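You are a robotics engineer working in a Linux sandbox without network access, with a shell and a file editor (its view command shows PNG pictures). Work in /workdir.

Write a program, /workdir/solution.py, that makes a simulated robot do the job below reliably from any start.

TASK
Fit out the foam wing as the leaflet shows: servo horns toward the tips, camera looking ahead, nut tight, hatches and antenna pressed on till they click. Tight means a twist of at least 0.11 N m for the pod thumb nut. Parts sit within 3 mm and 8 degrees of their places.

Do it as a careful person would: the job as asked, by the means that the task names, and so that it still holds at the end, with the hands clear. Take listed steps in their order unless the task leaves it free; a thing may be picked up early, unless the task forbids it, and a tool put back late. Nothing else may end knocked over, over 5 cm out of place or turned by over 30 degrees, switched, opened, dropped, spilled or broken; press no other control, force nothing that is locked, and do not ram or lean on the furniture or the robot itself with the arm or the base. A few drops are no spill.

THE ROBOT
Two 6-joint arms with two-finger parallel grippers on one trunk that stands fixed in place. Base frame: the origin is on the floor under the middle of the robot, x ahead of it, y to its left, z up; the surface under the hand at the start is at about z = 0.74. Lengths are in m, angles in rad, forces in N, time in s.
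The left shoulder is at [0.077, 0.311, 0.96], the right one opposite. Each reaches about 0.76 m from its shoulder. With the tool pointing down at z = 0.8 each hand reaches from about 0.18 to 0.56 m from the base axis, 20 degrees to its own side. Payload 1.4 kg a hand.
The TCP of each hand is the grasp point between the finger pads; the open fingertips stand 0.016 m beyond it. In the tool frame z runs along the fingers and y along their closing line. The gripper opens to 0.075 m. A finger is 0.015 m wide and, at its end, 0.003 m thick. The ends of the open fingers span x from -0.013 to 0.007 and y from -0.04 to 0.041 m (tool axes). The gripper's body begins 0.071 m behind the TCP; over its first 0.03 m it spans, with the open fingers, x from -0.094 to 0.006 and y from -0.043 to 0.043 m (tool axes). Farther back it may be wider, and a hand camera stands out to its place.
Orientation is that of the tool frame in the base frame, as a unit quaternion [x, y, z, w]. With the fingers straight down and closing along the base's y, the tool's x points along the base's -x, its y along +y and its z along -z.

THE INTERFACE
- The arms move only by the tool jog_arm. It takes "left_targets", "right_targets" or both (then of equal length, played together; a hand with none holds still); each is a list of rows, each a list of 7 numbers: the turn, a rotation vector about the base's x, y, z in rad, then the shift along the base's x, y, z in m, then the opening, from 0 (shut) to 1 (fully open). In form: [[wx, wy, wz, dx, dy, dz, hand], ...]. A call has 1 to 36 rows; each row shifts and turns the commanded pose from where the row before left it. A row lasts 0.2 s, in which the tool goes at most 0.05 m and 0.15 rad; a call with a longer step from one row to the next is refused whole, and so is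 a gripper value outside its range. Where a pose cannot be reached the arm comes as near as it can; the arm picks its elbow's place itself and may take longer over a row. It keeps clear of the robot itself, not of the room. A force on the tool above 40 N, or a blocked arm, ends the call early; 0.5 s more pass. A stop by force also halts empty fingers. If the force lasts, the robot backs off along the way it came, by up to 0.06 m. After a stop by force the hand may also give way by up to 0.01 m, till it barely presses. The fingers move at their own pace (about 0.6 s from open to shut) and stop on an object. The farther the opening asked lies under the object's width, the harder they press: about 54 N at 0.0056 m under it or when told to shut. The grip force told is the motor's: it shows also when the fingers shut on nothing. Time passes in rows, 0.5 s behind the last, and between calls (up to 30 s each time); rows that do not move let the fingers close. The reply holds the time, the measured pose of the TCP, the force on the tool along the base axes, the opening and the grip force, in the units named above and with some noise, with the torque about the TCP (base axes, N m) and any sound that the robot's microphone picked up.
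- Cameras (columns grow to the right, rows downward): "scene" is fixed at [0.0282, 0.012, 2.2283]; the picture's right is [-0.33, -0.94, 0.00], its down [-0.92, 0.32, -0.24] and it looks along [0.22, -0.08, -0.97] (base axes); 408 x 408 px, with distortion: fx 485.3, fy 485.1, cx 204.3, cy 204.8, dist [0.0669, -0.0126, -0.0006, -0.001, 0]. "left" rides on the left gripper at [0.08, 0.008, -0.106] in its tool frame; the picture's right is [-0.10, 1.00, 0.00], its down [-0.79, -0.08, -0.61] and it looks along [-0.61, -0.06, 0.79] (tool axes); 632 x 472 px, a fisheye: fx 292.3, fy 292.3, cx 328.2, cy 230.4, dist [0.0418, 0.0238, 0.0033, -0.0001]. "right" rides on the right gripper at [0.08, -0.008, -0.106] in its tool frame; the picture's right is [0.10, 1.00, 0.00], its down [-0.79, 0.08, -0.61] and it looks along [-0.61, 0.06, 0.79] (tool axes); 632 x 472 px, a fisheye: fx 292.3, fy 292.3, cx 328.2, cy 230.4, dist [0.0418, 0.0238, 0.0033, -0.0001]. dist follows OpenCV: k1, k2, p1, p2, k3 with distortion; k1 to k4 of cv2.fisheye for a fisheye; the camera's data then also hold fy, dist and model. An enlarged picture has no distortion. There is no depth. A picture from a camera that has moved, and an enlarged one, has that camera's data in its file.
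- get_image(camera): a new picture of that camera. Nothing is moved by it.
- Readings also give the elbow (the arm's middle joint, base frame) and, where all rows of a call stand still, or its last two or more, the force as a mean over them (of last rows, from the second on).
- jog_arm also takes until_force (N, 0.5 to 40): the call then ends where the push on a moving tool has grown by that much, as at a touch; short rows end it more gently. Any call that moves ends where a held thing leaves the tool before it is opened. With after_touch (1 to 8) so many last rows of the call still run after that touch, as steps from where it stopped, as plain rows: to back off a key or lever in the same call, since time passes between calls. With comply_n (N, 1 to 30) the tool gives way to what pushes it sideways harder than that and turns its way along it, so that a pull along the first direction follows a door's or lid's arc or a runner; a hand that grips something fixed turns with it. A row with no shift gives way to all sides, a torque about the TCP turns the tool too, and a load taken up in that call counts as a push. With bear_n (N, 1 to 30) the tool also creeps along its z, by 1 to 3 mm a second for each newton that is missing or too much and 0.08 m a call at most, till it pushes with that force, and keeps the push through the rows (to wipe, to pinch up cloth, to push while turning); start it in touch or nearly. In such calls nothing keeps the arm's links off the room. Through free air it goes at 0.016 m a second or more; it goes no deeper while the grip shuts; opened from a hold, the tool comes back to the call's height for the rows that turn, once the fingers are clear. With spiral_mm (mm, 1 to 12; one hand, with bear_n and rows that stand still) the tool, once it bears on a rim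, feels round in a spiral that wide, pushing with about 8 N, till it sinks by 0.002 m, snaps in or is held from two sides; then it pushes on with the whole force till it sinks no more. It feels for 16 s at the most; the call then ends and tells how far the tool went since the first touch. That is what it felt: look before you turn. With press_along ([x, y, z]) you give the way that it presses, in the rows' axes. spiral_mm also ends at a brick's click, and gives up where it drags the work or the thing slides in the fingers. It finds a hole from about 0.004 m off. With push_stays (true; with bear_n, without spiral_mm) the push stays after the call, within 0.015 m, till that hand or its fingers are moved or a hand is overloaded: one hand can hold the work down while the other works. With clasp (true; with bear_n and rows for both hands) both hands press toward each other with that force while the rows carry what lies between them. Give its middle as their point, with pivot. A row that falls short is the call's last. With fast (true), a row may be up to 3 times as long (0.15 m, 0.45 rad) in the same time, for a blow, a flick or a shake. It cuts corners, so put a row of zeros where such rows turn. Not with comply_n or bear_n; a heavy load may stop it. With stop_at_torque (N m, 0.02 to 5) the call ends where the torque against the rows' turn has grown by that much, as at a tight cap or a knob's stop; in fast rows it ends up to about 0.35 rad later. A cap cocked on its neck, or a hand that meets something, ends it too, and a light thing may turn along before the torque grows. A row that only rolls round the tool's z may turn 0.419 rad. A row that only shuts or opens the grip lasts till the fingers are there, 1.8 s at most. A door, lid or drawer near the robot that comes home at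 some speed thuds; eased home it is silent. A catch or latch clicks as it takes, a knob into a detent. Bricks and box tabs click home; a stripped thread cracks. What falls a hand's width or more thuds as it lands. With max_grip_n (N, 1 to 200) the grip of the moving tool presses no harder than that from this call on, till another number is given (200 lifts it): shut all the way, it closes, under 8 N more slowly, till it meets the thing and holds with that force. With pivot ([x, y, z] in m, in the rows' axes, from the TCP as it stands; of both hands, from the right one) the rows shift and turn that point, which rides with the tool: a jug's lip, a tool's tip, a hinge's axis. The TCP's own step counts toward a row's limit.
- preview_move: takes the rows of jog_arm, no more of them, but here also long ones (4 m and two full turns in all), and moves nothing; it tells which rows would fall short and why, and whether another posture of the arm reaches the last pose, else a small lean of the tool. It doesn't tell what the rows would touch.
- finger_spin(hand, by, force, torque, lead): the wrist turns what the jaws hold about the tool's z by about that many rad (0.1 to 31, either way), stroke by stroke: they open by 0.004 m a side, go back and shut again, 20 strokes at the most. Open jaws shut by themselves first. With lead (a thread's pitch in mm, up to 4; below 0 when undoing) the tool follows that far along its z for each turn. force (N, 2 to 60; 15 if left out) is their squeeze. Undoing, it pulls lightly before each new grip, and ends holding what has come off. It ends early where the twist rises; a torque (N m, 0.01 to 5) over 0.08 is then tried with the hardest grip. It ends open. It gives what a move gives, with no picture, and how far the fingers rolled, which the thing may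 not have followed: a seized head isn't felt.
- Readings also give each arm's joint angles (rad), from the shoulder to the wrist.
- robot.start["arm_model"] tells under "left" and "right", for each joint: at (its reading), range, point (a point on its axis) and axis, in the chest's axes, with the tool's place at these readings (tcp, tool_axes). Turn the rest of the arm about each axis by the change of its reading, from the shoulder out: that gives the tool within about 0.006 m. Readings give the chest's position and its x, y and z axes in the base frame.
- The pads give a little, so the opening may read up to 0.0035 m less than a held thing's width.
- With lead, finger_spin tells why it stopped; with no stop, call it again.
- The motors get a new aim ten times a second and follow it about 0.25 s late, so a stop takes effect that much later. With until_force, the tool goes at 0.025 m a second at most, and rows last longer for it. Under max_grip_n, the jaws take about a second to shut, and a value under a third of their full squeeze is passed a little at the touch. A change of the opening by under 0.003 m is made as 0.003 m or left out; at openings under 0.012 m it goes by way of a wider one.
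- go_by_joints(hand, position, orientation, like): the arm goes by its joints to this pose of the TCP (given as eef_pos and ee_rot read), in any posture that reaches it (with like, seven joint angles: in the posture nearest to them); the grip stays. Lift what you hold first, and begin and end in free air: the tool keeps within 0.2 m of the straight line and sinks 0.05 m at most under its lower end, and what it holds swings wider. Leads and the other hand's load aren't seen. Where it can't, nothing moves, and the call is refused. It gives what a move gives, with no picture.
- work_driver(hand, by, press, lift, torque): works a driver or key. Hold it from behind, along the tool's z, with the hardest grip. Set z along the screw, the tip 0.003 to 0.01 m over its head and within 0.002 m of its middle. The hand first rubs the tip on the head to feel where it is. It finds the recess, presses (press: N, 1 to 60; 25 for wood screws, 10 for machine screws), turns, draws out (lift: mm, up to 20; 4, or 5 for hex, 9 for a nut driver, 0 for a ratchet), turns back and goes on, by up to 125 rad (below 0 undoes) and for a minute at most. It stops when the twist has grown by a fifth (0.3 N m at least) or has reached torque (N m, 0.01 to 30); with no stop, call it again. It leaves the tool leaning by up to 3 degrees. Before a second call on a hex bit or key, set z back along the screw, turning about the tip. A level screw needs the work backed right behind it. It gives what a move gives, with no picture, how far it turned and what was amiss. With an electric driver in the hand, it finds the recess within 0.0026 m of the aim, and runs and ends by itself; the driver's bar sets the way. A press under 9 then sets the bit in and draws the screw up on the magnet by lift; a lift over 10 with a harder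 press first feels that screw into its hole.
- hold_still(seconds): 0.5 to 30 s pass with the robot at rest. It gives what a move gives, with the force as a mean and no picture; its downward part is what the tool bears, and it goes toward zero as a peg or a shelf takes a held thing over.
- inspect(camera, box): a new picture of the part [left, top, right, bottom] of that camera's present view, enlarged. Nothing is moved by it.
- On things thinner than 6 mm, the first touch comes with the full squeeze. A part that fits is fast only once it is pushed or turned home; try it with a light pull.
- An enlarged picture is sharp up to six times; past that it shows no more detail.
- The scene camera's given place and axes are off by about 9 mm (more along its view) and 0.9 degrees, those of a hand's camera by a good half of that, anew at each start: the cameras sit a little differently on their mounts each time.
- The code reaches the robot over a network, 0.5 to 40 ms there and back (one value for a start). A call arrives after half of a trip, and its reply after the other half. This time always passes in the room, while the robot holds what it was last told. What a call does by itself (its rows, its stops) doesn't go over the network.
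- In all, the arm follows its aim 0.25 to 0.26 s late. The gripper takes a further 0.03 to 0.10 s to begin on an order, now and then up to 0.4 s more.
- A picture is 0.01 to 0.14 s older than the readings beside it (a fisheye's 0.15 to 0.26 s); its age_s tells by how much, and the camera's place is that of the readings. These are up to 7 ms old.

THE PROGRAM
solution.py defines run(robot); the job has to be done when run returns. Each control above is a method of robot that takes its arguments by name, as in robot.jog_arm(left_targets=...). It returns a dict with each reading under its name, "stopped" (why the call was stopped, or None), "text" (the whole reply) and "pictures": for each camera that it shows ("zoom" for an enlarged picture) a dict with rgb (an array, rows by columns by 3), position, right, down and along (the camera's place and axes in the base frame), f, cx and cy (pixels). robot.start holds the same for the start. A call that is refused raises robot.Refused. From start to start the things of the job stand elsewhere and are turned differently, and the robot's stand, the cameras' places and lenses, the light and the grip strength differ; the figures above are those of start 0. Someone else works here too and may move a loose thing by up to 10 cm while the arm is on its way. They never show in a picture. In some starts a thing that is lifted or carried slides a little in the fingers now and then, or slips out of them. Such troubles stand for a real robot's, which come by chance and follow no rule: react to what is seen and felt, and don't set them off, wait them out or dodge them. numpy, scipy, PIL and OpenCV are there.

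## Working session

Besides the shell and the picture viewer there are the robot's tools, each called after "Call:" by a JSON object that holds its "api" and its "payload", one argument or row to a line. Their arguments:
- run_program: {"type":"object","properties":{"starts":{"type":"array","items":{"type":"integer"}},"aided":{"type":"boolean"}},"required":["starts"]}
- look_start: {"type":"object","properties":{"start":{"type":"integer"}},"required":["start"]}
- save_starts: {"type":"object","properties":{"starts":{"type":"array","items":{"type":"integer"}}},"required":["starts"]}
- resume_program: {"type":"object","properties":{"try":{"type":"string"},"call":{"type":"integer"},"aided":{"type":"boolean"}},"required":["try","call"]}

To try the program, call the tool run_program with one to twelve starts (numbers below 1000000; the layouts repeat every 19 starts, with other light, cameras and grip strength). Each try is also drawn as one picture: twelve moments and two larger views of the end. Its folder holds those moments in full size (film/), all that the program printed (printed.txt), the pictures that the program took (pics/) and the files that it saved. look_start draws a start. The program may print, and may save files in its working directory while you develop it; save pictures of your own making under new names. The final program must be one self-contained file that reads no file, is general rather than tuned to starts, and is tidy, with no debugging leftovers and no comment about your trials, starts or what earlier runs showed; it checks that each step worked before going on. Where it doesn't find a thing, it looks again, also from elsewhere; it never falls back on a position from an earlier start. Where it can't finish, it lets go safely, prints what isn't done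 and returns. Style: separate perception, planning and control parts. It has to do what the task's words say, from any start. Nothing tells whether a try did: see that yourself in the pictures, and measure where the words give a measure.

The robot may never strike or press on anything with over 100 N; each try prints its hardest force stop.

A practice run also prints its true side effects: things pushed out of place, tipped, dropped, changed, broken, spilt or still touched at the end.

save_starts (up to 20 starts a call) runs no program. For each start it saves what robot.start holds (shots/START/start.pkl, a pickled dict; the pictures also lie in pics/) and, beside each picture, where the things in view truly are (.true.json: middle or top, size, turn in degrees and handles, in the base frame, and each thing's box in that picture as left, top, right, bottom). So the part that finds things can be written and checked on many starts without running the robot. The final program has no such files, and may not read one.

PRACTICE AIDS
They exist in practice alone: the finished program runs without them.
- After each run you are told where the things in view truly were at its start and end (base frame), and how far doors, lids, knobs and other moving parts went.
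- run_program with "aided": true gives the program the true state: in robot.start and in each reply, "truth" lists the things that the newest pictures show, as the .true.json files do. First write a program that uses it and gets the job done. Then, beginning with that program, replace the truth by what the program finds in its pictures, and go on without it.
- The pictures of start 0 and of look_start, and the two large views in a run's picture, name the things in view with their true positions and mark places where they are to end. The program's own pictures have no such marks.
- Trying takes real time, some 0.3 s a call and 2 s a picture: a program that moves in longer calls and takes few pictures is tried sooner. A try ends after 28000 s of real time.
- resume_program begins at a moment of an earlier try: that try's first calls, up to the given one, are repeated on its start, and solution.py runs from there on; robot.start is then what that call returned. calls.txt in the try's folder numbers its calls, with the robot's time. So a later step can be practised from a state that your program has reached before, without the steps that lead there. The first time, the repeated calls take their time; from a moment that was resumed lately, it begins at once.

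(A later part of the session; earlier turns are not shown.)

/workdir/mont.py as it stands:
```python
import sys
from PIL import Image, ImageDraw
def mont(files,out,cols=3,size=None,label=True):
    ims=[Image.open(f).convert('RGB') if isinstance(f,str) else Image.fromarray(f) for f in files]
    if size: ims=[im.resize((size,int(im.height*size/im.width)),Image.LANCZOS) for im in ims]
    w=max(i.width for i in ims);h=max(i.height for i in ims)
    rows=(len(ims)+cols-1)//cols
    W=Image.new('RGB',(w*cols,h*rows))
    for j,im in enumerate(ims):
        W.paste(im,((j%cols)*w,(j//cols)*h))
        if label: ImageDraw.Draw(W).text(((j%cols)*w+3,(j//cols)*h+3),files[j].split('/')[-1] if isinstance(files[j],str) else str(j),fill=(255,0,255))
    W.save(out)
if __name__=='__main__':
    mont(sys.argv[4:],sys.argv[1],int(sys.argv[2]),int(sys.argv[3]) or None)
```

```bash
cd /workdir; cat src/d_fit.py src/f_calibration.py
```

```text
# ======================================================================================
# Perception: pictures, colours and the fit of a shape to the edges in a picture
# ======================================================================================

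# Hue in degrees, its tolerance, and the usual saturation, in the measure of colour_features.
HUES = {"blue": (-116, 22, 0.75), "yellow": (82, 14, 1.0), "gold": (79, 16, 0.85), "green": (168, 24, 0.55),
        "red": (33, 14, 1.0), "crimson": (12, 14, 0.95), "purple": (-55, 25, 0.75), "teal": (-148, 20, 0.8),
        "orange": (62, 12, 1.0), "tan": (63, 25, 0.28), "tray": (68, 30, 0.19), "table": (178, 25, 0.25)}


def colour_features(rgb):
    """Log brightness, saturation and hue of balanced colours."""
    logs = np.log(np.maximum(rgb, 0) + np.float32(10))
    a = (logs[..., 0] - logs[..., 1]) * np.float32(0.7071)
    b = (logs[..., 0] + logs[..., 1] - 2 * logs[..., 2]) * np.float32(0.4082)
    return logs.mean(-1), np.hypot(a, b), np.degrees(np.arctan2(b, a))


def colour_lean(features, colour):
    """How much a colour leans toward the named one; a step of 1 is a clear difference."""
    brightness, saturation, hue = features
    if colour in HUES:
        centre, tolerance, usual = HUES[colour]
        match = np.exp(-0.5 * (wrap(hue - centre, 360) / (1.5 * tolerance)) ** 2)
        return 4 * np.minimum(saturation / usual, 1.3) * match
    if colour == "black":
        return -4 * brightness - 5 * saturation
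    if colour == "hollow":
        return -7 * brightness
    if colour == "foam":
        return 2 * brightness - 6 * saturation
    return 4 * brightness - 8 * saturation


def ramp(values, zero, one):
    return np.clip((values - zero) / (one - zero), 0, 1)


def colour_match(features, colour):
    """From 0 to 1, how well a colour fits the named one."""
    brightness, saturation, hue = features
    if colour in HUES:
        centre, tolerance, usual = HUES[colour]
        match = ramp(np.abs(wrap(hue - centre, 360)), 1.7 * tolerance, 0.9 * tolerance)
        match = match * ramp(saturation, 0.3 * usual, 0.55 * usual)
        return match * ramp(saturation, 2.6 * usual, 1.8 * usual) if usual < 0.3 else match
    if colour == "black":
        return ramp(brightness, 4.65, 4.3) * ramp(saturation, 0.2, 0.12)
    if colour == "foam":
        return ramp(brightness, 4.3, 4.7) * ramp(saturation, 0.17, 0.1)
    return ramp(brightness, 4.8, 5.1) * ramp(saturation, 0.17, 0.1)


class Picture:
    """A picture with its lens.  Points are given in the camera's frame."""

    def __init__(self, data, balance=(1, 1, 1)):
        self.rgb = np.asarray(data["rgb"], np.float32) * np.asarray(balance, np.float32)
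        self.focal = np.array([data["f"], data.get("fy", data["f"])], float)
        self.centre = np.array([data["cx"], data["cy"]], float) - 0.5
        self.bend = np.r_[1, data["dist"]] if data.get("model") == "fisheye" else None
        self.size = np.array(self.rgb.shape[1::-1])
        self.blurred = {}

    def project(self, points):
        if self.bend is None:
            return points[..., :2] / np.maximum(points[..., 2:], 1e-3) * self.focal + self.centre
        off_axis = np.maximum(np.hypot(points[..., 0], points[..., 1]), 1e-9)
        angle = np.arctan2(off_axis, points[..., 2])
        scale = angle * np.polynomial.polynomial.polyval(angle ** 2, self.bend) / off_axis
        return points[..., :2] * scale[..., None] * self.focal + self.centre

    def rays(self, pixels):
        flat = (np.asarray(pixels, float) - self.centre) / self.focal
        if self.bend is None:
            return unit(np.concatenate([flat, np.ones_like(flat[..., :1])], -1))
        radius = np.maximum(np.linalg.norm(flat, axis=-1, keepdims=True), 1e-9)
        angle = radius
        for _ in range(8):
            angle = radius / np.polynomial.polynomial.polyval(angle ** 2, self.bend)
        return np.concatenate([flat / radius * np.sin(angle), np.cos(angle)], -1)

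    def holds(self, points, border=3):
        pixels = self.project(points)
        inside = np.all((pixels > border) & (pixels < self.size - 1 - border), -1)
        return inside & (points[..., 2] > 0.42 * np.linalg.norm(points, axis=-1))

    def pixel_size(self, points):
        """Millimetres that one pixel covers at these points."""
        distance = np.linalg.norm(points, axis=-1)
        return (distance if self.bend is not None else points[..., 2] * (points[..., 2] / distance) ** 0.5) / self.focal[0]

    def sample(self, points, blur=0.7):
        blur = round(blur, 1)
        if blur not in self.blurred:
            self.blurred[blur] = cv2.GaussianBlur(self.rgb, (0, 0), blur)
        pixels = self.project(points).astype(np.float32).reshape(len(points), -1, 2)
        colours = cv2.remap(self.blurred[blur], pixels, None, cv2.INTER_LINEAR, borderMode=cv2.BORDER_REPLICATE)
        return colours.reshape(points.shape)


@dataclass
class Edges:
    """Edge points of a shape, each with the image edges that it may be."""
    index: np.ndarray       # which of the shape's edge points
    points: np.ndarray      # in the shape's frame
    planes: np.ndarray      # per candidate, the normal of the plane through the camera and the image edge
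    merit: np.ndarray       # per candidate, from 0 to 1
    sigma: np.ndarray
    weight: np.ndarray
    crease: np.ndarray


def find_edges(pictures, shape, frame, reach, blockers=(), choices=3):
    """Searches across the shape's visible edges, each in the sharpest picture that shows it.
    `frame` is the shape's pose in the camera's frame; blockers are (shape, pose, margin)."""
    eye = inv(frame)[:3, 3]
    local, along, normal, shows, crease = shape.contour(eye)
    points = apply(frame, local)
    sizes = np.array([np.where(picture.holds(points), picture.pixel_size(points), np.inf) for picture in pictures])
    index = np.flatnonzero(shows & np.isfinite(sizes.min(0)))
    probe = local[index] + 0.15 * normal[index] * (shape.owner[shape.edge[index]] >= 0)[:, None]
    hidden = shape.hides(eye, probe)
    hidden &= np.arange(len(shape.solids)) != shape.owner[shape.edge[index]][:, None]
    index = index[~hidden.any(1)]
    for other, other_frame, margin in blockers:
        back = inv(other_frame)
        index = index[~other.hides(back[:3, 3], apply(back, points[index]), margin, 0.5 + 2 * margin).any(1)]
    found = []
    for number, picture in enumerate(pictures):
        mine = index[sizes.argmin(0)[index] == number]
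        if not len(mine):
            continue
        pixel = sizes[number, mine]
        stride = np.maximum(pixel * 0.8, reach / 12)
        half = int(np.clip(np.ceil(reach / stride.min()), 3, 12)) + 3
        tangent, across = along[mine] @ frame[:3, :3].T, normal[mine] @ frame[:3, :3].T
        line = points[mine, None] + (np.arange(-half, half + 1) * stride[:, None])[..., None] * across[:, None]
        width = (0.33 * shape.length[mine])[:, None, None] * tangent[:, None]
        blur = max(0.7, 0.6 * float(np.median(stride / pixel)))
        profile = sum(picture.sample(line + side * width, blur) for side in (-1, 0, 1)) / 3
        slope = np.linalg.norm(profile[:, 2:] - profile[:, :-2], axis=-1)[:, 1:-1]
        features, lean = colour_features(profile), np.zeros(profile.shape[:2])
        colours = shape.colour[shape.edge[mine]]
        for colour in set(colours):
            lean[colours == colour] = colour_lean([f[colours == colour] for f in features], colour)
        fall = lean[:, 1:-5] - lean[:, 5:-1]
        before, strength, after = slope[:, :-2], slope[:, 1:-1], slope[:, 2:]
        merit = strength / (strength + 25) * ((strength >= before) & (strength > after) & (strength > 5))
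        merit *= np.where(crease[mine, None], 0.6, np.clip(fall, 0.02, 1))
        best = np.argsort(-merit, 1)[:, :choices]
        peak = 0.5 * (before - after) / np.minimum(before - 2 * strength + after, -1e-6)
        offset = (best + np.clip(np.take_along_axis(peak, best, 1), -0.5, 0.5) - (half - 3)) * stride[:, None]
        planes = unit(np.cross(tangent[:, None], points[mine, None] + offset[..., None] * across[:, None]))
        planes *= np.sign(dot(planes, across[:, None]))[..., None]
        edge = shape.edge[mine]
        slack = shape.slack[edge] + crease[mine] * (0.1 + 0.4 * shape.radius[edge])
        found.append((mine, local[mine], planes, np.take_along_axis(merit, best, 1),
                      np.hypot(slack, 0.5 * stride), np.minimum(shape.length[mine] / 3, 1), crease[mine]))
    return Edges(*(np.concatenate(column) for column in zip(*found))) if found else None


@dataclass
class Fit:
    frame: np.ndarray
    information: np.ndarray     # inverse covariance of a small step in the shape's own axes, from the edges alone
    support: float = 0.0        # share of the visible outline that lies on a fitting image edge
    seen: float = 0.0           # length of the visible outline
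    edges: Edges = None


def fit_shape(pictures, shape, guess, covariance, reaches, blockers=(), prior=None):
    """Moves the shape from `guess` onto the image edges.  `covariance` tells how far it may lie from
    the prior pose (the guess, if none is given), in the shape's own axes."""
    frame, prior, stiffness = guess, guess if prior is None else prior, np.linalg.inv(covariance)
    fit = Fit(guess, np.zeros((6, 6)))
    for reach in reaches:
        edges = find_edges(pictures, shape, frame, reach, blockers)
        if edges is None:
            return Fit(frame, np.zeros((6, 6)))
        for scale in reach * np.array([0.6, 0.45, 0.3, 0.2, 0.15, 0.1]):
            planes = edges.planes @ frame[:3, :3]
            miss = dot(edges.planes, apply(frame, edges.points)[:, None])
            width = np.hypot(scale, 1.5 * edges.sigma)[:, None]
            likely = edges.merit * np.exp(-0.5 * (miss / width) ** 2)
            likely /= likely.sum(1, keepdims=True) + 0.12
            weight = (likely * (edges.weight / (edges.sigma ** 2 + 0.1 * scale ** 2))[:, None]).ravel()
            rows = np.concatenate([planes, np.cross(edges.points[:, None], planes)], -1).reshape(-1, 6)
            information = 0.3 * (rows.T * weight) @ rows
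            pull = 0.3 * (rows.T * weight) @ miss.ravel() + stiffness @ as_step(inv(prior) @ frame)
            frame = frame @ from_step(-np.linalg.solve(information + stiffness, pull))
        length = shape.length[edges.index] * ~edges.crease
        fit = Fit(frame, information, likely.sum(1) @ length / max(length.sum(), 1e-6), length.sum(), edges)
    return fit


# ======================================================================================
# Perception: where the hands, the wing and the trays truly are
# ======================================================================================

HANDS = ("left", "right")
WANDER = spread(1.0, 0.2)       # the part of a tool's error that no joint offset explains


class Calibration:
    """A Kalman filter over each arm's joint offsets, the lean of its camera and the wander of its
    tool, and over the places of the things that lie flat on the table."""

    def __init__(self, kinematics, mounts, things):
        self.kinematics, self.mounts = kinematics, mounts      # a mount is the camera's pose in the tool's frame
        self.slot = {hand: 15 * number for number, hand in enumerate(HANDS)}
        self.slot.update({name: 30 + 3 * number for number, name in enumerate(things)})
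        self.state = np.zeros(30 + 3 * len(things))
        arm = np.r_[(np.array([1.0, 1.3, 1.6, 2.2, 1.6, 2.7, 0.25, 0.25, 0.25]) * DEG) ** 2, np.diag(WANDER)]
        self.covariance = np.diag(np.r_[arm, arm, np.zeros(3 * len(things))])
        self.known, self.last_read = set(), {}

    def tool(self, hand, read):
        """The true pose of a tool that is read at `read`."""
        offsets, _, wander = np.split(self.state[self.slot[hand]:][:15], (6, 9))
        posture, result = self.kinematics[hand].solve(read), read
        for point, axis, offset in list(zip(posture.points, posture.axes, offsets))[::-1]:
            result = shift(*point) @ turn(axis, offset) @ shift(*-point) @ result
        return pose(result[:3, 3] + wander[:3], (turn(wander[3:]) @ result)[:3, :3])

    def reading(self, hand, tool):
        """The reading at which a tool truly has this pose."""
        read = tool
        for _ in range(4):
            read = read @ inv(self.tool(hand, read)) @ tool
        return read

    def mount(self, hand):
        return shift(0, 0, TIP) @ turn(self.state[self.slot[hand] + 6:][:3]) @ shift(0, 0, -TIP) @ self.mounts[hand]

    def camera(self, hand, read):
        return self.tool(hand, read) @ self.mount(hand)

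    def place(self, name):
        x, y, angle = self.state[self.slot[name]:][:3]
        return shift(x, y, TABLE) @ turn(Z, angle)

    def put(self, name, frame):
        """Takes a rough pose for a thing and forgets what was known of it."""
        span = slice(self.slot[name], self.slot[name] + 3)
        self.state[span] = (*frame[:2, 3], heading(frame))
        self.covariance[span], self.covariance[:, span] = 0, 0
        self.loosen(name, 30, 8)
        self.known.add(name)

    def loosen(self, name, millimetres, degrees):
        span = slice(self.slot[name], self.slot[name] + 3)
        self.covariance[span, span] += np.diag([millimetres, millimetres, degrees * DEG]) ** 2

    def travel(self, hand, read):
        """The farther a tool goes, the less is left of its former wander."""
        distance, angle = gap(self.last_read.get(hand, read), read)
        self.last_read[hand], kept = read, 0.9 * math.exp(-distance / 150 - angle)
        span = slice(self.slot[hand] + 9, self.slot[hand] + 15)
        self.state[span] *= kept
        self.covariance[span] *= kept
        self.covariance[:, span] *= kept
        self.covariance[span, span] += (1 - kept ** 2) * WANDER

    def sensitivity(self, hand, read, frame, name=None):
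        """How the state moves the pose in which a thing at `frame` is seen, in that thing's axes."""
        rows = np.zeros((6, len(self.state)))
        rows[:, self.slot[hand]:self.slot[hand] + 15] = -adjoint(inv(frame)) @ np.hstack([
            self.kinematics[hand].solve(read).screws(), adjoint(read @ shift(0, 0, TIP))[:, 3:], adjoint(shift(*read[:3, 3]))])
        if name:
            rows[:, self.slot[name]:self.slot[name] + 3] = adjoint(inv(pose(rotation=frame[:3, :3])))[:, (0, 1, 5)]
        return rows

    def doubt(self, hand, read, frame, name=None):
        rows = self.sensitivity(hand, read, frame, name)
        return rows @ self.covariance @ rows.T

    def learn(self, hand, read, name, seen, information):
        """Takes in that a thing was seen at the pose `seen` in the camera's frame."""
        noise = np.linalg.inv(information + np.linalg.inv(spread(100, 30))) + spread(0.05, 0.02)
        before = self.state.copy()
        for _ in range(3):
            rows = self.sensitivity(hand, read, self.place(name), name)
            miss = as_step(inv(self.place(name)) @ self.camera(hand, read) @ seen)
            gain = self.covariance @ rows.T @ np.linalg.inv(rows @ self.covariance @ rows.T + noise)
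            self.state = before + gain @ (miss + rows @ (self.state - before))
        self.covariance -= gain @ rows @ self.covariance
        self.covariance = (self.covariance + self.covariance.T) / 2


def fit_mount(pictures, nominal, opening):
    """The camera's true pose in the tool's frame, from where the fingers show in its pictures."""
    covariance = adjoint(nominal) @ spread((3, 3.5, 7), 0.3) @ adjoint(nominal).T
    tries = [fit_shape(pictures, fingers(opening), shift(*offset) @ inv(nominal), covariance, (5, 3, 1.5, 1), prior=inv(nominal))
             for offset in [(0, 0, 0), (0, 0, 9), (0, 0, -9), (5, 0, 0), (-5, 0, 0), (0, 6, 0), (0, -6, 0)]]
    best = max(tries, key=lambda fit: fit.support)
    return inv(best.frame), best.support


def foam_balance(view, wing):
    """Gains for red, green and blue that make the wing's foam a neutral, light grey."""
    x, y = np.meshgrid(np.linspace(0.15, 0.65, 12), np.linspace(-150, 150, 40))
    x = leading_edge(np.abs(y)) * (1 - x) + trailing_edge(np.abs(y)) * x
    colours, shown = view.colours(apply(wing, np.stack([x, y, wing_top(x, y)], -1)))
    foam = np.median(colours[shown], 0)
    return foam.mean() / foam * (165 / foam.mean()) ** 0.7
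```

```bash
cd /workdir; cat src/e_search.py
```

```text
# ======================================================================================
# Perception: searching a view for the wing, the trays and the parts
# ======================================================================================


@dataclass
class View:
    """The pictures that one hand's camera took from one place."""
    pictures: list
    camera: np.ndarray          # the camera's pose in the base frame, as well as it is known
    blockers: list              # the hand and its load, as (shape, pose in the camera's frame, margin)
    hand: str = None
    read: np.ndarray = None     # the tool's pose as the arm read it

    def behind(self, things):
        """The same view, less what these (shape, pose) cover."""
        extra = [(shape, inv(self.camera) @ frame, 0) for shape, frame in things]
        return View(self.pictures, self.camera, self.blockers + extra, self.hand, self.read)

    def colours(self, points, blur=0.7):
        """The colours at points of the base frame, and whether these are in sight."""
        local = apply(inv(self.camera), points).reshape(-1, points.shape[-2], 3)
        colours, shown = np.zeros(local.shape, np.float32), np.zeros(local.shape[:2], bool)
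        for picture in sorted(self.pictures, key=lambda picture: picture.focal[0]):
            holds = picture.holds(local, 1)
            colours[holds] = picture.sample(local, blur)[holds]
            shown |= holds
        return colours.reshape(points.shape), (shown & self.unblocked(local)).reshape(points.shape[:-1])

    def free(self):
        """A map over the directions of sight: 1 where the blockers leave the view free."""
        mask = np.ones((640, 640), np.uint8)
        for shape, frame, _ in self.blockers:
            for solid in shape.solids:
                ends = solid.corners[solid.edges[:, :2]]
                points = np.vstack([ends[:, 0] + t * (ends[:, 1] - ends[:, 0]) for t in (0, 0.3, 0.7, 1)])
                cv2.fillConvexPoly(mask, cv2.convexHull(sight_map(apply(frame, points)).round().astype(np.int32)), 0)
        return cv2.erode(mask, None)

    def unblocked(self, local):
        return cv2.remap(self.free, sight_map(local), None, cv2.INTER_NEAREST) > 0

    def fit(self, shape, frame, covariance, reaches, blockers=(), prior=None):
        """Like fit_shape, with all poses in the base frame."""
        back = inv(self.camera)
        blockers = self.blockers + [(other, back @ place, margin) for other, place, margin in blockers]
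        fit = fit_shape(self.pictures, shape, back @ frame, covariance, reaches, blockers,
                        None if prior is None else back @ prior)
        fit.frame = self.camera @ fit.frame
        return fit


def sight_map(points):
    rays = unit(points)
    return (320 + 420 * rays[..., :2] / (1 + rays[..., 2:])).astype(np.float32)


WORK_AREA = (40, 860, -800, 800)
CELL = 5.0


def table_grid(height, cell):
    """Points on a level plane over the work area; rows run along x and columns along y."""
    x, y = np.meshgrid(np.arange(*WORK_AREA[:2], cell), np.arange(*WORK_AREA[2:], cell), indexing="ij")
    return np.stack([x, y, np.full_like(x, height)], -1)


def top_view(view, height, cell=CELL):
    colours, shown = view.colours(table_grid(height, cell), 1.0)
    return colour_features(colours), shown


def best_placement(evidence, patterns, headings):
    """Slides and turns patterns over maps of evidence; gives the best pose on the table and its score."""
    size, best = len(patterns[0]), (np.eye(4), -1.0)
    for angle in headings:
        spin = cv2.getRotationMatrix2D((size // 2, size // 2), np.degrees(angle), 1)
        score = sum(cv2.filter2D(layer.astype(np.float32), -1, cv2.warpAffine(pattern, spin, (size, size)),
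                                 borderType=cv2.BORDER_CONSTANT) for layer, pattern in zip(evidence, patterns))
        row, column = np.unravel_index(score.argmax(), score.shape)
        if score[row, column] > best[1]:
            best = shift(WORK_AREA[0] + row * CELL, WORK_AREA[2] + column * CELL, TABLE) @ turn(Z, angle), score[row, column]
    return best


def pattern_grid(radius):
    steps = np.arange(-int(radius / CELL), int(radius / CELL) + 1) * CELL
    return np.meshgrid(steps, steps, indexing="ij")


def balanced(inside, outside):
    return (inside / inside.sum() - outside / outside.sum()).astype(np.float32)


def search_wing(view):
    """A rough pose of the wing from its foam and its orange stripes, with a score up to 1."""
    x, y = pattern_grid(270)
    span = np.abs(y)
    body = (span < 220) & (x > leading_edge(span)) & (x < trailing_edge(span)) | (span < 22) & (np.abs(x) < 140)
    orange = body & (span > 52) & ((x > hinge_line(span)) | (np.abs(span - 173) < 13))
    around = cv2.dilate(body.astype(np.uint8), None, iterations=4) > body
    features, shown = top_view(view, TABLE + 14)
    evidence = [colour_match(features, colour) * shown for colour in ("foam", "orange")]
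    patterns = [balanced(body & ~orange, around) / 2, balanced(orange, (body | around) & ~orange) / 2]
    return best_placement(evidence, patterns, np.arange(-180, 180, 7.5) * DEG)


def search_tray(view):
    """A rough pose of a tray from its outline against the table, with a score up to 1."""
    x, y = pattern_grid(200)
    inset = np.minimum(TRAY.high[0] - np.abs(x), TRAY.high[1] - np.abs(y))
    features, shown = top_view(view, TABLE + RIM)
    evidence = (colour_match(features, "tray") - colour_match(features, "table")) * shown
    pattern = balanced((inset > 0) & (inset < 20), (inset < 0) & (inset > -20)) / 2
    return best_placement([evidence], [pattern], np.arange(-90, 90, 5) * DEG)


def search_leaflet(view, wing):
    """The pose of the leaflet's foot, which is looked for behind the wing, with a score up to 1."""
    x, y = pattern_grid(260)
    card, before = (x > 0) & (x < 30) & (np.abs(y) < 200), (x < 0) & (x > -30) & (np.abs(y) < 230)
    beside = (x > 0) & (x < 30) & (np.abs(np.abs(y) - 240) < 15)
    features, shown = top_view(view, TABLE)
    behind = apply(inv(wing), table_grid(TABLE, CELL))[..., 0] > 150
    evidence = (1 - 2 * colour_match(features, "table")) * shown * behind
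    return best_placement([evidence], [balanced(card, before | beside) / 2], heading(wing) + np.arange(-30, 31, 3) * DEG)


def table_outline(top):
    """A mask over a top view: the hull of the table top that shows in it."""
    features, shown = top
    bare = cv2.morphologyEx(((colour_match(features, "table") > 0.7) & shown).astype(np.uint8), cv2.MORPH_OPEN, np.ones((9, 9)))
    if bare.any():
        cv2.fillConvexPoly(bare, cv2.convexHull(cv2.findNonZero(bare)), 1)
    return bare > 0


def colour_spots(top, cell, kind, count):
    """Places (x, y) in a top view that have about as much of a kind's colour as that part would show."""
    features, shown = top
    match = (colour_match(features, kind.colour) * shown).astype(np.float32)
    radius = max(0.3 * kind.spot_size[1], 3) / cell
    strength = cv2.GaussianBlur(match, (0, 0), radius) - cv2.GaussianBlur(match, (0, 0), 3 * radius)
    if kind.spot_size[2] > 5 * kind.spot_size[1]:
        strength = cv2.GaussianBlur(np.maximum(strength, 0), (0, 0), kind.spot_size[2] / 5 / cell) * 8
    peaks = np.argwhere((strength > 0.04) & (strength >= cv2.dilate(strength, None, iterations=int(2 * radius) + 1)))
    peaks = peaks[np.argsort(-strength[tuple(peaks.T)])[:count]]
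    return peaks * cell + (WORK_AREA[0], WORK_AREA[2])


class Patch:
    """A small picture around a line of sight, in which a part's silhouette is tried in many poses."""

    def __init__(self, view, kind, point, slack):
        self.kind, self.eye = kind, view.camera[:3, 3]
        radius = np.linalg.norm(kind.shape.corners - kind.spot, axis=1).max()
        self.cell = min(kind.shape.extent / 14, 2.5)
        self.half, self.slack = int(1.12 * radius / self.cell) + 3, int(slack / self.cell) + 1
        self.across = unit(np.cross(point - self.eye, view.camera[:3, 1]))
        self.upward = unit(np.cross(point - self.eye, self.across))
        steps = np.arange(-self.half - self.slack, self.half + self.slack + 1) * self.cell
        self.points = point + steps[:, None, None] * self.upward + steps[:, None] * self.across
        colours, shown = view.colours(self.points, 1.0)
        features = colour_features(colours)
        self.colours = np.array([solid.colour for solid in kind.shape.solids] + [""])
        self.matches = {colour: (colour_match(features, colour) * shown).astype(np.float32) for colour in self.colours[:-1]}
        self.rays = unit(self.points[self.slack:-self.slack, self.slack:-self.slack] - self.eye)

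    def scores(self, frame):
        """For each shift of the silhouette, how well the colours in it fit and those around it do not."""
        back = inv(frame)
        rays = self.rays.reshape(-1, 3) @ back[:3, :3].T
        painted = self.colours[self.kind.shape.paint(apply(back, self.eye), rays)].reshape(self.rays.shape[:2])
        inside = (painted != "").astype(np.uint8)
        near = cv2.dilate(inside, None)
        total, weights = 0, 1e-6
        for colour, match in self.matches.items():
            mine = (painted == colour).astype(np.uint8)
            around = cv2.dilate(mine, None, iterations=3) > np.where(inside, cv2.dilate(mine, None), near)
            if mine.sum() > 2 and around.any():
                weight = math.sqrt(mine.sum())
                total = total + weight * cv2.matchTemplate(match, balanced(mine, around), cv2.TM_CCORR)
                weights += weight
        return total / weights + np.zeros((2 * self.slack + 1,) * 2)

    def best_shift(self, frame):
        """The best score, and the pose slid along the table to where it is reached."""
        scores = self.scores(frame)
        row, column = np.unravel_index(scores.argmax(), scores.shape)
        centre = apply(frame, self.kind.spot)
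        ray = centre + self.cell * ((row - self.slack) * self.upward + (column - self.slack) * self.across) - self.eye
        return scores[row, column], shift(*(self.eye + ray * (centre[2] - self.eye[2]) / ray[2] - centre)) @ frame


def colour_score(view, kind, frame):
    return Patch(view, kind, apply(frame, kind.spot), 0).scores(frame).max()


def poses_near(view, kind, point, floor, down, slack):
    """Poses of a part near a line of sight with `down` pointing down, best first, each with its colour score."""
    eye, height = view.camera[:3, 3], apply(kind.resting(down, 0, 0, 0, floor), kind.spot)[2]
    spot = eye + (point - eye) * (height - eye[2]) / (point[2] - eye[2])
    patch = Patch(view, kind, spot, slack)
    period = 2 * np.pi / (kind.turns if abs(down[2]) > 0.99 else 1)
    angles = np.linspace(0, period, math.ceil(period * patch.half / 4.5), endpoint=False)
    tried = [patch.best_shift(kind.resting(down, angle, *spot[:2], floor)) for angle in angles]
    peaks = [this for number, this in enumerate(tried)
             if this[0] >= max(tried[number - 1][0], tried[(number + 1) % len(tried)][0])]
    return sorted(peaks, key=lambda entry: -entry[0])


def resting_doubt(kind, frame, slide, spin, lift, lean):
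    """The covariance of a lying part's pose: in mm and degrees along the table, then off it."""
    carry = adjoint(inv(frame) @ shift(*apply(frame, kind.centre)))
    return carry @ spread((slide, slide, lift), (lean, lean, spin)) @ carry.T


def settle_on_edges(view, kind, frame, blockers=()):
    """Fits a part near a resting pose, letting it lean only where the edges ask for that.
    Gives how likely it is that the part is there, from 0 to 1, and its pose."""
    reach = np.clip(np.linalg.norm(view.camera[:3, 3] - frame[:3, 3]) / 300, 0.6, 1.2) * np.array([4, 2, 1.2])
    fit = view.fit(kind.shape, frame, resting_doubt(kind, frame, 4, 8, 1.5, 1), reach, blockers)
    if 0.25 < fit.support < 0.72:
        leaning = view.fit(kind.shape, fit.frame, resting_doubt(kind, fit.frame, 4, 8, 4, 10), np.r_[reach[0], reach], blockers)
        fit = leaning if leaning.support > fit.support + 0.07 else fit
    return max(colour_score(view, kind, fit.frame), 0) ** 0.5 * fit.support, fit.frame


SURE, LIKELY = 0.62, 0.42


def identify(view, kind, point, floor, blockers=(), thorough=False):
    """The likeliest pose of a part near a line of sight, as settle_on_edges gives it."""
    best = (0.0, None)
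    for down in kind.rests:
        for colour, frame in poses_near(view, kind, point, floor, down, max(7, 0.2 * kind.spot_size[2]))[:2]:
            if colour > 0.25:
                score, frame = settle_on_edges(view, kind, frame, blockers)
                best = max(best, (score * (1 if down[2] < -0.99 else 0.92), frame), key=lambda entry: entry[0])
        if best[0] > SURE and not thorough:
            break
    return best


def lettering_contrast(view, kind, frame):
    """How strongly print shows where a part in this pose has its lettering, or None if that is out of sight."""
    a, b = kind.lettering
    x, y = np.meshgrid(np.arange(-a, a, 0.4), np.arange(-b, b, 0.4))
    points = apply(frame, np.stack([x, y, np.full_like(x, kind.shape.high[2])], -1))
    colours, shown = view.colours(points)
    if unit(view.camera[:3, 3] - points.mean((0, 1))) @ frame[:3, 2] < 0.3 or shown.mean() < 0.7:
        return None
    brightness = np.log(colours + 10)
    detail = np.abs(brightness - cv2.GaussianBlur(brightness, (0, 0), 4)).max(-1)
    return float(np.percentile(detail[shown], 75))
```

```bash
cd /workdir; cat src/g_scene.py src/h_arm.py; cat t2.py; cat lib/cal.py
```

```text
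# ======================================================================================
# Perception: what is known of the scene
# ======================================================================================


@dataclass(eq=False)
class Part:
    name: str                   # of its kind
    bearer: str = None          # "table", "wing" or a hand; None while it has not been found
    frame: np.ndarray = None    # its pose in the base frame, or in the frame of the wing or the hand
    score: float = 0.0          # how well it has been seen where it lies
    seat: Seat = None           # where it has been fitted

    @property
    def kind(self):
        return KINDS[self.name]


def camera_pose(shot):
    left, _, right = np.linalg.svd(np.array([shot["right"], shot["down"], shot["along"]], float).T)
    return pose(np.array(shot["position"]) * 1000, left @ right)


def tool_pose(reply, hand):
    return pose(np.array(reply[f"{hand}_eef_pos"]) * 1000, Rotation.from_quat(reply[f"{hand}_ee_rot"]).as_matrix())


class Scene:
    """Where the wing, the trays, the leaflet and the parts are."""

    def __init__(self, calibration, nominal_mounts):
        self.calibration, self.nominal_mounts = calibration, nominal_mounts
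        self.parts = [Part(seat.kind) for seat in SEATS]
        self.balance = {}
        self.leaflet = None
        self.wing_seen = False      # whether the latest view bore out the wing's place

    @property
    def wing(self):
        return self.calibration.place("wing")

    def where(self, part):
        return part.frame if part.bearer == "table" else self.wing @ part.frame

    def load(self, hand):
        return next((part for part in self.parts if part.bearer == hand), None)

    def lying(self, *left_out):
        """The (shape, pose) of the parts that lie about or sit in the wing."""
        return [(part.kind.shape, self.where(part)) for part in self.parts
                if part.bearer in ("table", "wing") and part not in left_out]

    def trays(self):
        return [(tray, self.calibration.place(tray.name)) for tray in TRAYS.values() if tray.name in self.calibration.known]

    def furniture(self):
        """The (shape, pose) of all that is not a part."""
        things = [(SHELF, np.eye(4))] + [(tray.body, frame) for tray, frame in self.trays()]
        things += [(WING_BODY, self.wing)] if "wing" in self.calibration.known else []
        return things + ([(LEAFLET, self.leaflet)] if self.leaflet is not None else [])

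    def floor(self, point):
        """The height of what a part near this point would lie on."""
        for _, frame in self.trays():
            if np.all(np.abs(apply(inv(frame), point)[:2]) < TRAY.high[:2]):
                return TABLE + TRAY_FLOOR
        above = apply(inv(self.wing), (*point[:2], TABLE + 100))
        return TABLE + 100 - min(WING_BODY.entries(above, -Z[None]).min(), 100)

    def blockers(self, point, radius, *left_out):
        return [(shape, frame, 1) for shape, frame in self.lying(*left_out)
                if np.linalg.norm(apply(frame, shape.middle) - point) < radius + shape.extent]

    def observe(self, hand, shots, opening):
        """Makes a view of a hand's pictures and corrects the calibration by the wing and the trays in it."""
        read = camera_pose(shots[-1]) @ inv(self.nominal_mounts[hand])
        self.calibration.travel(hand, read)
        blockers = [(fingers(round(opening)), inv(self.calibration.mounts[hand]), 1)]
        view = View([Picture(shot, self.balance.get(hand, (1, 1, 1))) for shot in shots],
                    self.calibration.camera(hand, read), blockers, hand, read)
        if part := self.load(hand):
            self.follow_load(view, part)
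        self.wing_seen = "wing" in self.calibration.known and self.register(view, "wing", WING)
        for tray, _ in self.trays():
            self.register(view, tray.name, TRAY)
        return view

    def register(self, view, name, shape):
        """Fits the wing or a tray where it is thought to be; tells whether it is there."""
        frame = self.calibration.place(name)
        doubt = 4 * self.calibration.doubt(view.hand, view.read, frame, name) + spread(1, 0.3)
        error = math.sqrt(np.trace(doubt[:3, :3]) + np.trace(doubt[3:, 3:]) * 100 ** 2)
        reaches = [reach for reach in (12, 6) if reach < 1.5 * error] + [3, 1.5, 1]
        fit = view.fit(shape, frame, doubt, reaches, self.blockers(frame[:3, 3], shape.extent))
        if fit.seen < 120 or fit.support < 0.55:
            return False
        self.calibration.learn(view.hand, view.read, name, inv(view.camera) @ fit.frame, fit.information)
        view.camera = self.calibration.camera(view.hand, view.read)
        return True

    def find_anew(self, view, name):
        """Searches a view for the wing or a tray without regard to where it was."""
        shape = WING if name == "wing" else TRAY
        others = [(TRAY, frame) for tray, frame in self.trays() if tray.name != name]
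        frame, _ = search_wing(view) if name == "wing" else search_tray(view.behind(others))
        fit = view.fit(shape, frame, spread(12, 3), (12, 6, 3, 1.5), self.blockers(frame[:3, 3], shape.extent))
        if fit.seen < 500 or fit.support < 0.6:
            return False
        self.calibration.put(name, fit.frame)
        self.calibration.learn(view.hand, view.read, name, inv(view.camera) @ fit.frame, fit.information)
        view.camera = self.calibration.camera(view.hand, view.read)
        return True

    def follow_load(self, view, part):
        """Measures how a hand holds its part.  The pads leave it little freedom across them."""
        mount = self.calibration.mount(view.hand)
        carry = adjoint(inv(part.frame) @ shift(0, 0, TIP - 4))
        fits = [fit_shape(view.pictures, part.kind.shape, inv(mount) @ part.frame,
                          carry @ spread((slide, 0.7, slide), (1.2, swing, 1.2)) @ carry.T, reaches, view.blockers)
                for slide, swing, reaches in ((1.5, 3, (2.5, 1.2, 0.7)), (5, 12, (7, 4, 2.5, 1.2, 0.7)))]
        fit = fits[fits[1].support > fits[0].support + 0.04]
        part.score = fit.support
        if fit.support > 0.4:
            part.frame = mount @ fit.frame
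        view.blockers.append((part.kind.shape, inv(mount) @ part.frame, 1.5))

    def refit(self, view, part, slide=3, spin=4):
        """Fits a lying part where it is thought to be; tells whether it is there."""
        frame, kind = self.where(part), part.kind
        fit = view.fit(kind.shape, frame, resting_doubt(kind, frame, slide, spin, 1.5, 1.5), (2 * slide, slide, 1.5, 0.8),
                       self.blockers(frame[:3, 3], 80, part))
        if fit.support < 0.55 or fit.seen < 25 or colour_score(view, kind, fit.frame) < 0.15:
            return False
        part.frame = fit.frame if part.bearer == "table" else inv(self.wing) @ fit.frame
        return True

    def take_in(self, part, score, frame):
        if score > max(LIKELY, part.score):
            part.bearer, part.frame, part.score = "table", frame, score

    def search(self, view, parts):
        """Looks for parts in a view: in the trays' holders first, then wherever their colours show."""
        for tray, place in self.trays():
            for name, frame in tray.holders:
                part = min((part for part in parts if part.name == name), key=lambda part: part.score, default=None)
                if part and all(gap(other, place @ frame)[0] > 12 for _, other in self.lying()):
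                    score, found = settle_on_edges(view, part.kind, place @ frame, self.blockers(place[:3, 3], 200))
                    if gap(found, place @ frame)[0] < 6:
                        self.take_in(part, score + 0.1, found)
        features, shown = top_view(view, TABLE + 14, 2.0)
        shown &= table_outline((features, shown))
        grid = apply(inv(view.camera), table_grid(TABLE + 14, 2.0))
        for part in sorted(parts, key=lambda part: part.kind.colour in ("black", "white", "gold")):
            if part.score > SURE:
                continue
            rest = view.behind(self.lying(*[other for other in self.parts if other.score < SURE and not other.seat])
                               + ([(LEAFLET, self.leaflet)] if self.leaflet is not None else []))
            for spot in colour_spots((features, shown & rest.unblocked(grid)), 2.0, part.kind, 5):
                point = np.r_[spot, TABLE + 14]
                self.take_in(part, *identify(rest, part.kind, point, self.floor(point)))
                if part.score > SURE:
                    break


# ======================================================================================
# Planning: what an arm can reach
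# ======================================================================================

DOWNWARD = pose(rotation=np.diag([-1.0, 1, -1]))


class Kinematics:
    """An arm with a turning base, three pitch joints in one plane, a side tilt and a roll."""

    def __init__(self, model, chest):
        moving = [0, 1, 3, 4, 5, 6]
        points = (np.array(model["point"])[moving] + chest) * 1000
        axes, at = np.array(model["axis"])[moving], np.array(model["at"])[moving]
        tcp = (np.array(model["tcp"]) + chest) * 1000
        self.base = np.r_[points[0, :2], points[1, 2]]
        self.shoulder = np.linalg.norm(points[1] - self.base)
        upper, fore = points[2] - points[1], points[3] - points[2]
        self.upper, self.fore = np.linalg.norm(upper), np.linalg.norm(fore)
        self.wrist = np.linalg.norm(np.cross(points[4] - points[3], axes[4]))
        centre = points[5] + (points[4] - points[5]) @ axes[5] * axes[5]
        self.centre = np.array(model["tool_axes"]) @ (centre - tcp)      # where tilt and roll axes meet
        self.elbow_offset = at[2] - np.arccos(unit(upper) @ unit(fore))
        self.limits = np.array(model["range"])[moving]
        self.limits[0] = (-2.4, 2.4)

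    def solve(self, tool):
        """The joint angles for a pose, the joints' screws, and the least margin to a limit in rad."""
        centre = tool[:3, 3] + tool[:3, :3] @ self.centre - self.base
        yaw = math.atan2(centre[1], centre[0])
        out, side = np.array([math.cos(yaw), math.sin(yaw), 0]), np.array([-math.sin(yaw), math.cos(yaw), 0])
        ahead, aside, up = tool[:3, 2] @ out, tool[:3, 2] @ side, tool[2, 2]
        pitch = math.atan2(ahead, up) % (2 * np.pi)
        link, tilt_axis = math.sin(pitch) * out + math.cos(pitch) * Z, math.cos(pitch) * out - math.sin(pitch) * Z
        wrist = centre - self.wrist * link - self.shoulder * out
        distance = np.linalg.norm(wrist)
        cosine = (distance ** 2 - self.upper ** 2 - self.fore ** 2) / (2 * self.upper * self.fore)
        bend = math.acos(min(max(cosine, -1), 1))
        lift = math.atan2(wrist @ out, wrist[2]) - math.atan2(self.fore * math.sin(bend),
                                                              self.upper + self.fore * math.cos(bend))
        roll = math.atan2(tool[:3, 1] @ tilt_axis, tool[:3, 0] @ tilt_axis)
        angles = np.array([yaw, lift, bend + self.elbow_offset, pitch - lift - bend - self.elbow_offset,
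                           np.pi / 2 + math.asin(min(max(aside, -1), 1)), roll])
        margin = min((angles - self.limits[:, 0]).min(), (self.limits[:, 1] - angles).min(),
                     (self.upper + self.fore - distance) / 60)
        shoulder = self.base + self.shoulder * out
        elbow = shoulder + self.upper * (math.sin(lift) * out + math.cos(lift) * Z)
        points = np.array([self.base, shoulder, elbow, shoulder + wrist, self.base + centre, self.base + centre])
        return Posture(angles, points, np.array([Z, side, side, side, tilt_axis, tool[:3, 2]]), margin)


@dataclass
class Posture:
    angles: np.ndarray
    points: np.ndarray      # a point on each joint's axis
    axes: np.ndarray
    margin: float

    def screws(self):
        """One column for each joint: the small step in the base frame that a turn of it makes."""
        return np.vstack([np.cross(self.points, self.axes).T, self.axes.T])


from cal import *
import time
_,NOM,M=pickle.load(open('/workdir/fingercal.pkl','rb'))
ims=[]
for i in map(int,sys.argv[1:]):
    C,V=load_survey(i); S=Scene(C,{h:inv(NOM[h]) for h in HANDS}); l=survey_log(i)
    e=[e for e in l if e['tag']=='survey left2'][0]; v=View([Picture(e['pic'])],C.camera('left',camera_pose(e['pic'])@NOM['left']),V['left',0].blockers)
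    v.pictures=[Picture(e['pic'],foam_balance(v,S.wing))]
    S.leaflet,sc=search_leaflet(v,S.wing); f=inv(S.wing)@S.leaflet; print(i,'leaflet',f[:2,3],round(heading(f)/DEG),round(sc,2))
    for h in HANDS:
        t0=time.time(); parts=[p for p in S.parts if (h=='right')==(p.name in('spar','nut','antenna','tail hatch','nose hatch'))]
        S.search(V[h,0],parts); s0=[p.score for p in parts]
        S.search(V[h,1],parts)
        print(i,h,'%.1fs'%(time.time()-t0),' | '.join(f"{p.name[:5]} {a:.2f}"+(f">{p.score:.2f}" if p.score>a else '')+('*' if p.bearer and p.frame[2,2]<0.95 else '') for p,a in zip(parts,s0)))
        v=V[h,0]; ims.append(draw(v.pictures[1],[(p.kind.shape,inv(v.camera)@p.frame) for p in parts if p.bearer],1.5,v.blockers,crop=660))
mont(ims,f'v/s{sys.argv[1]}.png',3)
"""offline model calibration + drawing helpers"""
import pickle, json, sys
sys.path.insert(0,'/workdir')
from core import *
from mont import mont
from scipy.optimize import least_squares
np.set_printoptions(precision=2,suppress=True,linewidth=200)
def camera_pose(p):
    R=np.array([p['right'],p['down'],p['along']],float).T; u,s,vt=np.linalg.svd(R); return pose(np.array(p['position'])*1000,u@vt)
def groups(L):
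    G=[]
    for l in L:
        if 'box' not in l: G.append([l])
        else: G[-1].append(l)
    return G
def survey_log(i): return pickle.load(open(f"/workdir/runs/{'006' if 1<=i<=9 else '007'}_start{i}/log.pkl",'rb'))
def truth(i):
    T={}
    for c in ('scene','left','right'):
        for t in json.load(open(f'/workdir/shots/{i}/pics/000_{c}.true.json'))['things']: T[(t['name'],tuple(t['centre']))]=t
    return list(T.values())
def draw(pic,items,scale=1,blockers=(),crop=None,im=None):
    if im is None:
        im=np.clip(pic.rgb,0,255).astype(np.uint8)
        if scale!=1: im=cv2.resize(im,None,fx=scale,fy=scale,interpolation=cv2.INTER_CUBIC)
    U=[]
    for shape,frame in items:
        e=find_edges([pic],shape,frame,0.8,blockers)
        if e is None: continue
        P=apply(frame,e.points); u=(pic.project(P)+0.5)*scale-0.5; U.append(u)
        miss=dot(e.planes,P[:,None]); ok=((abs(miss)<2.5*e.sigma[:,None])&(e.merit>0.15)).any(1)
        for q,o,c in zip(u,ok,e.crease): cv2.circle(im,(int(q[0]*16),int(q[1]*16)),18,((0,255,255) if c else (0,255,0)) if o else (255,0,255),-1,cv2.LINE_AA,4)
    if crop and U:
        U=np.vstack(U); c=(U.min(0)+U.max(0))/2; h=max((U.max(0)-U.min(0)).max()/2*1.25,20); k=crop/(2*h)
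        im=cv2.warpAffine(im,np.array([[k,0,crop/2-k*c[0]],[0,k,crop/2-k*c[1]]]),(crop,crop),flags=cv2.INTER_CUBIC)
    return im
def bundle(make,params,sig,obs,reaches,verbose=True):
    """make(dict)->Shape; obs: list of dict(pics,frame,cov,prior,blockers). Refines params and frames."""
    names=[k for k in params if sig.get(k,sig['*'])>0]; p0=np.array([params[k] for k in names],float); p=p0.copy(); s0=np.array([sig.get(k,sig['*']) for k in names])
    mk=lambda v,key:make({**params,**dict(zip(names,v))},*(() if key is None else (key,)))
    for reach in reaches:
        made={k:(mk(p,k),[mk(p+0.02*s0[i]*np.eye(len(p))[i],k) for i in range(len(p))]) for k in set(o.get('key') for o in obs)}
        data=[]
        for o in obs:
            shape,shapes=made[o.get('key')]
            f=fit_shape(o['pics'],shape,o['frame'],o['cov'],[reach],o.get('blockers',()),o.get('prior',o['frame'])); o['frame']=f.frame; o['support']=f.support
            e=find_edges(o['pics'],shape,f.frame,reach,o.get('blockers',()))
            if e is None: continue
            eye=inv(f.frame)[:3,3]; a=(eye,shape.edge[e.index],shape.share[e.index]); b=shape.contour(*a)[0]
            D=np.stack([(s.contour(*a)[0]-b)/(0.02*s0[i]) for i,s in enumerate(shapes)],-1); D[abs(D*s0).max((1,2))>60]=0
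            data.append((o,e,D))
        dp=np.zeros(len(p))
        for scale in reach*np.array([0.6,0.45,0.3,0.2,0.15,0.1,0.1]):
            H=np.diag(1/s0**2); g=(p+dp-p0)/s0**2; back=[]
            for o,e,D in data:
                fr=o['frame']; pts=e.points+D@dp; pl=e.planes@fr[:3,:3]; miss=dot(e.planes,apply(fr,pts)[:,None])
                li=e.merit*np.exp(-0.5*(miss/np.hypot(scale,1.5*e.sigma)[:,None])**2); li/=li.sum(1,keepdims=True)+0.12
                w=(li*(e.weight/(e.sigma**2+0.1*scale**2))[:,None]).ravel()*0.3
                A=np.concatenate([pl,np.cross(pts[:,None],pl)],-1).reshape(-1,6); B=np.einsum('nci,nip->ncp',pl,D).reshape(-1,len(p)); m=miss.ravel()
                S=np.linalg.inv(o['cov']); Haa=(A.T*w)@A+S; Hab=(A.T*w)@B; ga=(A.T*w)@m+S@as_step(inv(o.get('prior',fr))@fr); K=np.linalg.inv(Haa)
                H+=(B.T*w)@B-Hab.T@K@Hab; g+=(B.T*w)@m-Hab.T@K@ga; back.append((K,Hab,ga)); o['rms']=np.sqrt((w*m*m).sum()/max(w.sum(),1e-9))
            d=-np.linalg.solve(H,g); dp+=d
            for (o,e,D),(K,Hab,ga) in zip(data,back): o['frame']=o['frame']@from_step(-K@(ga+Hab@d))
        p=p+dp
    sd=np.sqrt(np.diag(np.linalg.inv(H)))
    if verbose:
        print('support',np.array([o['support'] for o in obs]),'rms',np.array([o.get('rms',0) for o in obs]))
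        print(', '.join(f'{k}={v:.{2 if s>0.05 else 4}f}'+(f'(±{d:.1f})' if d>0.25 else '') for k,v,d,s in zip(names,p,sd,s0)))
    return {**params,**dict(zip(names,p))}
def plane_view(pic,frame,origin,u,v,ur,vr,res,grid=5):
    """rectified view of a plane in the shape's frame: columns along u, rows down along -v"""
    a=np.arange(ur[0],ur[1],res); b=np.arange(vr[1],vr[0],-res); A,B=np.meshgrid(a,b)
    P=np.array(origin,float)+A[...,None]*np.array(u)+B[...,None]*np.array(v)
    px=pic.project(apply(frame,P)).astype(np.float32); im=cv2.remap(np.clip(pic.rgb,0,255).astype(np.uint8),px,None,cv2.INTER_CUBIC)
    im=((im/255.)**0.7*255).astype(np.uint8)
    if grid:
        for x in np.arange(np.ceil(ur[0]/grid),ur[1]/grid)*grid:
            c=int(round((x-ur[0])/res)); cv2.putText(im,str(int(x)),(c-10,im.shape[0]-3),0,0.35,(255,255,0))
            for y in np.arange(np.ceil(vr[0]/grid),vr[1]/grid)*grid: cv2.circle(im,(c,int(round((vr[1]-y)/res))),1,(255,0,255),-1)
        for y in np.arange(np.ceil(vr[0]/grid),vr[1]/grid)*grid: cv2.putText(im,str(int(y)),(0,int(round((vr[1]-y)/res))+4),0,0.35,(255,255,0))
    return im
def tool_pose(r,h): return pose(np.array(r[h+'_eef_pos'])*1000,Rotation.from_quat(r[h+'_ee_rot']).as_matrix())
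def load_survey(i):
    C,V=pickle.load(open(f'/workdir/v/survey{i}.pkl','rb'))
    for v in V.values():
        for p in v.pictures: p.rgb=p.rgb.astype(np.float32)
    return C,V
def rounded(a,b,r,z,n=3):
    P=[]
    for k,(sx,sy) in enumerate(((1,1),(-1,1),(-1,-1),(1,-1))):
        for t in np.linspace(0,np.pi/2,n+1)+k*np.pi/2: P.append((sx*(a-r)+r*np.cos(t),sy*(b-r)+r*np.sin(t),z))
    return P
NAMES={'carbon spar':'spar','wing battery':'battery','radio receiver':'receiver','autopilot module':'autopilot','motor driver':'motor driver','wing camera':'camera','satellite receiver':'satellite','video transmitter':'transmitter','servo':'servo','wing fin':'fin','motor pod':'pod','nose hatch':'nose hatch','tail hatch':'tail hatch','pod thumb nut':'nut'}
```

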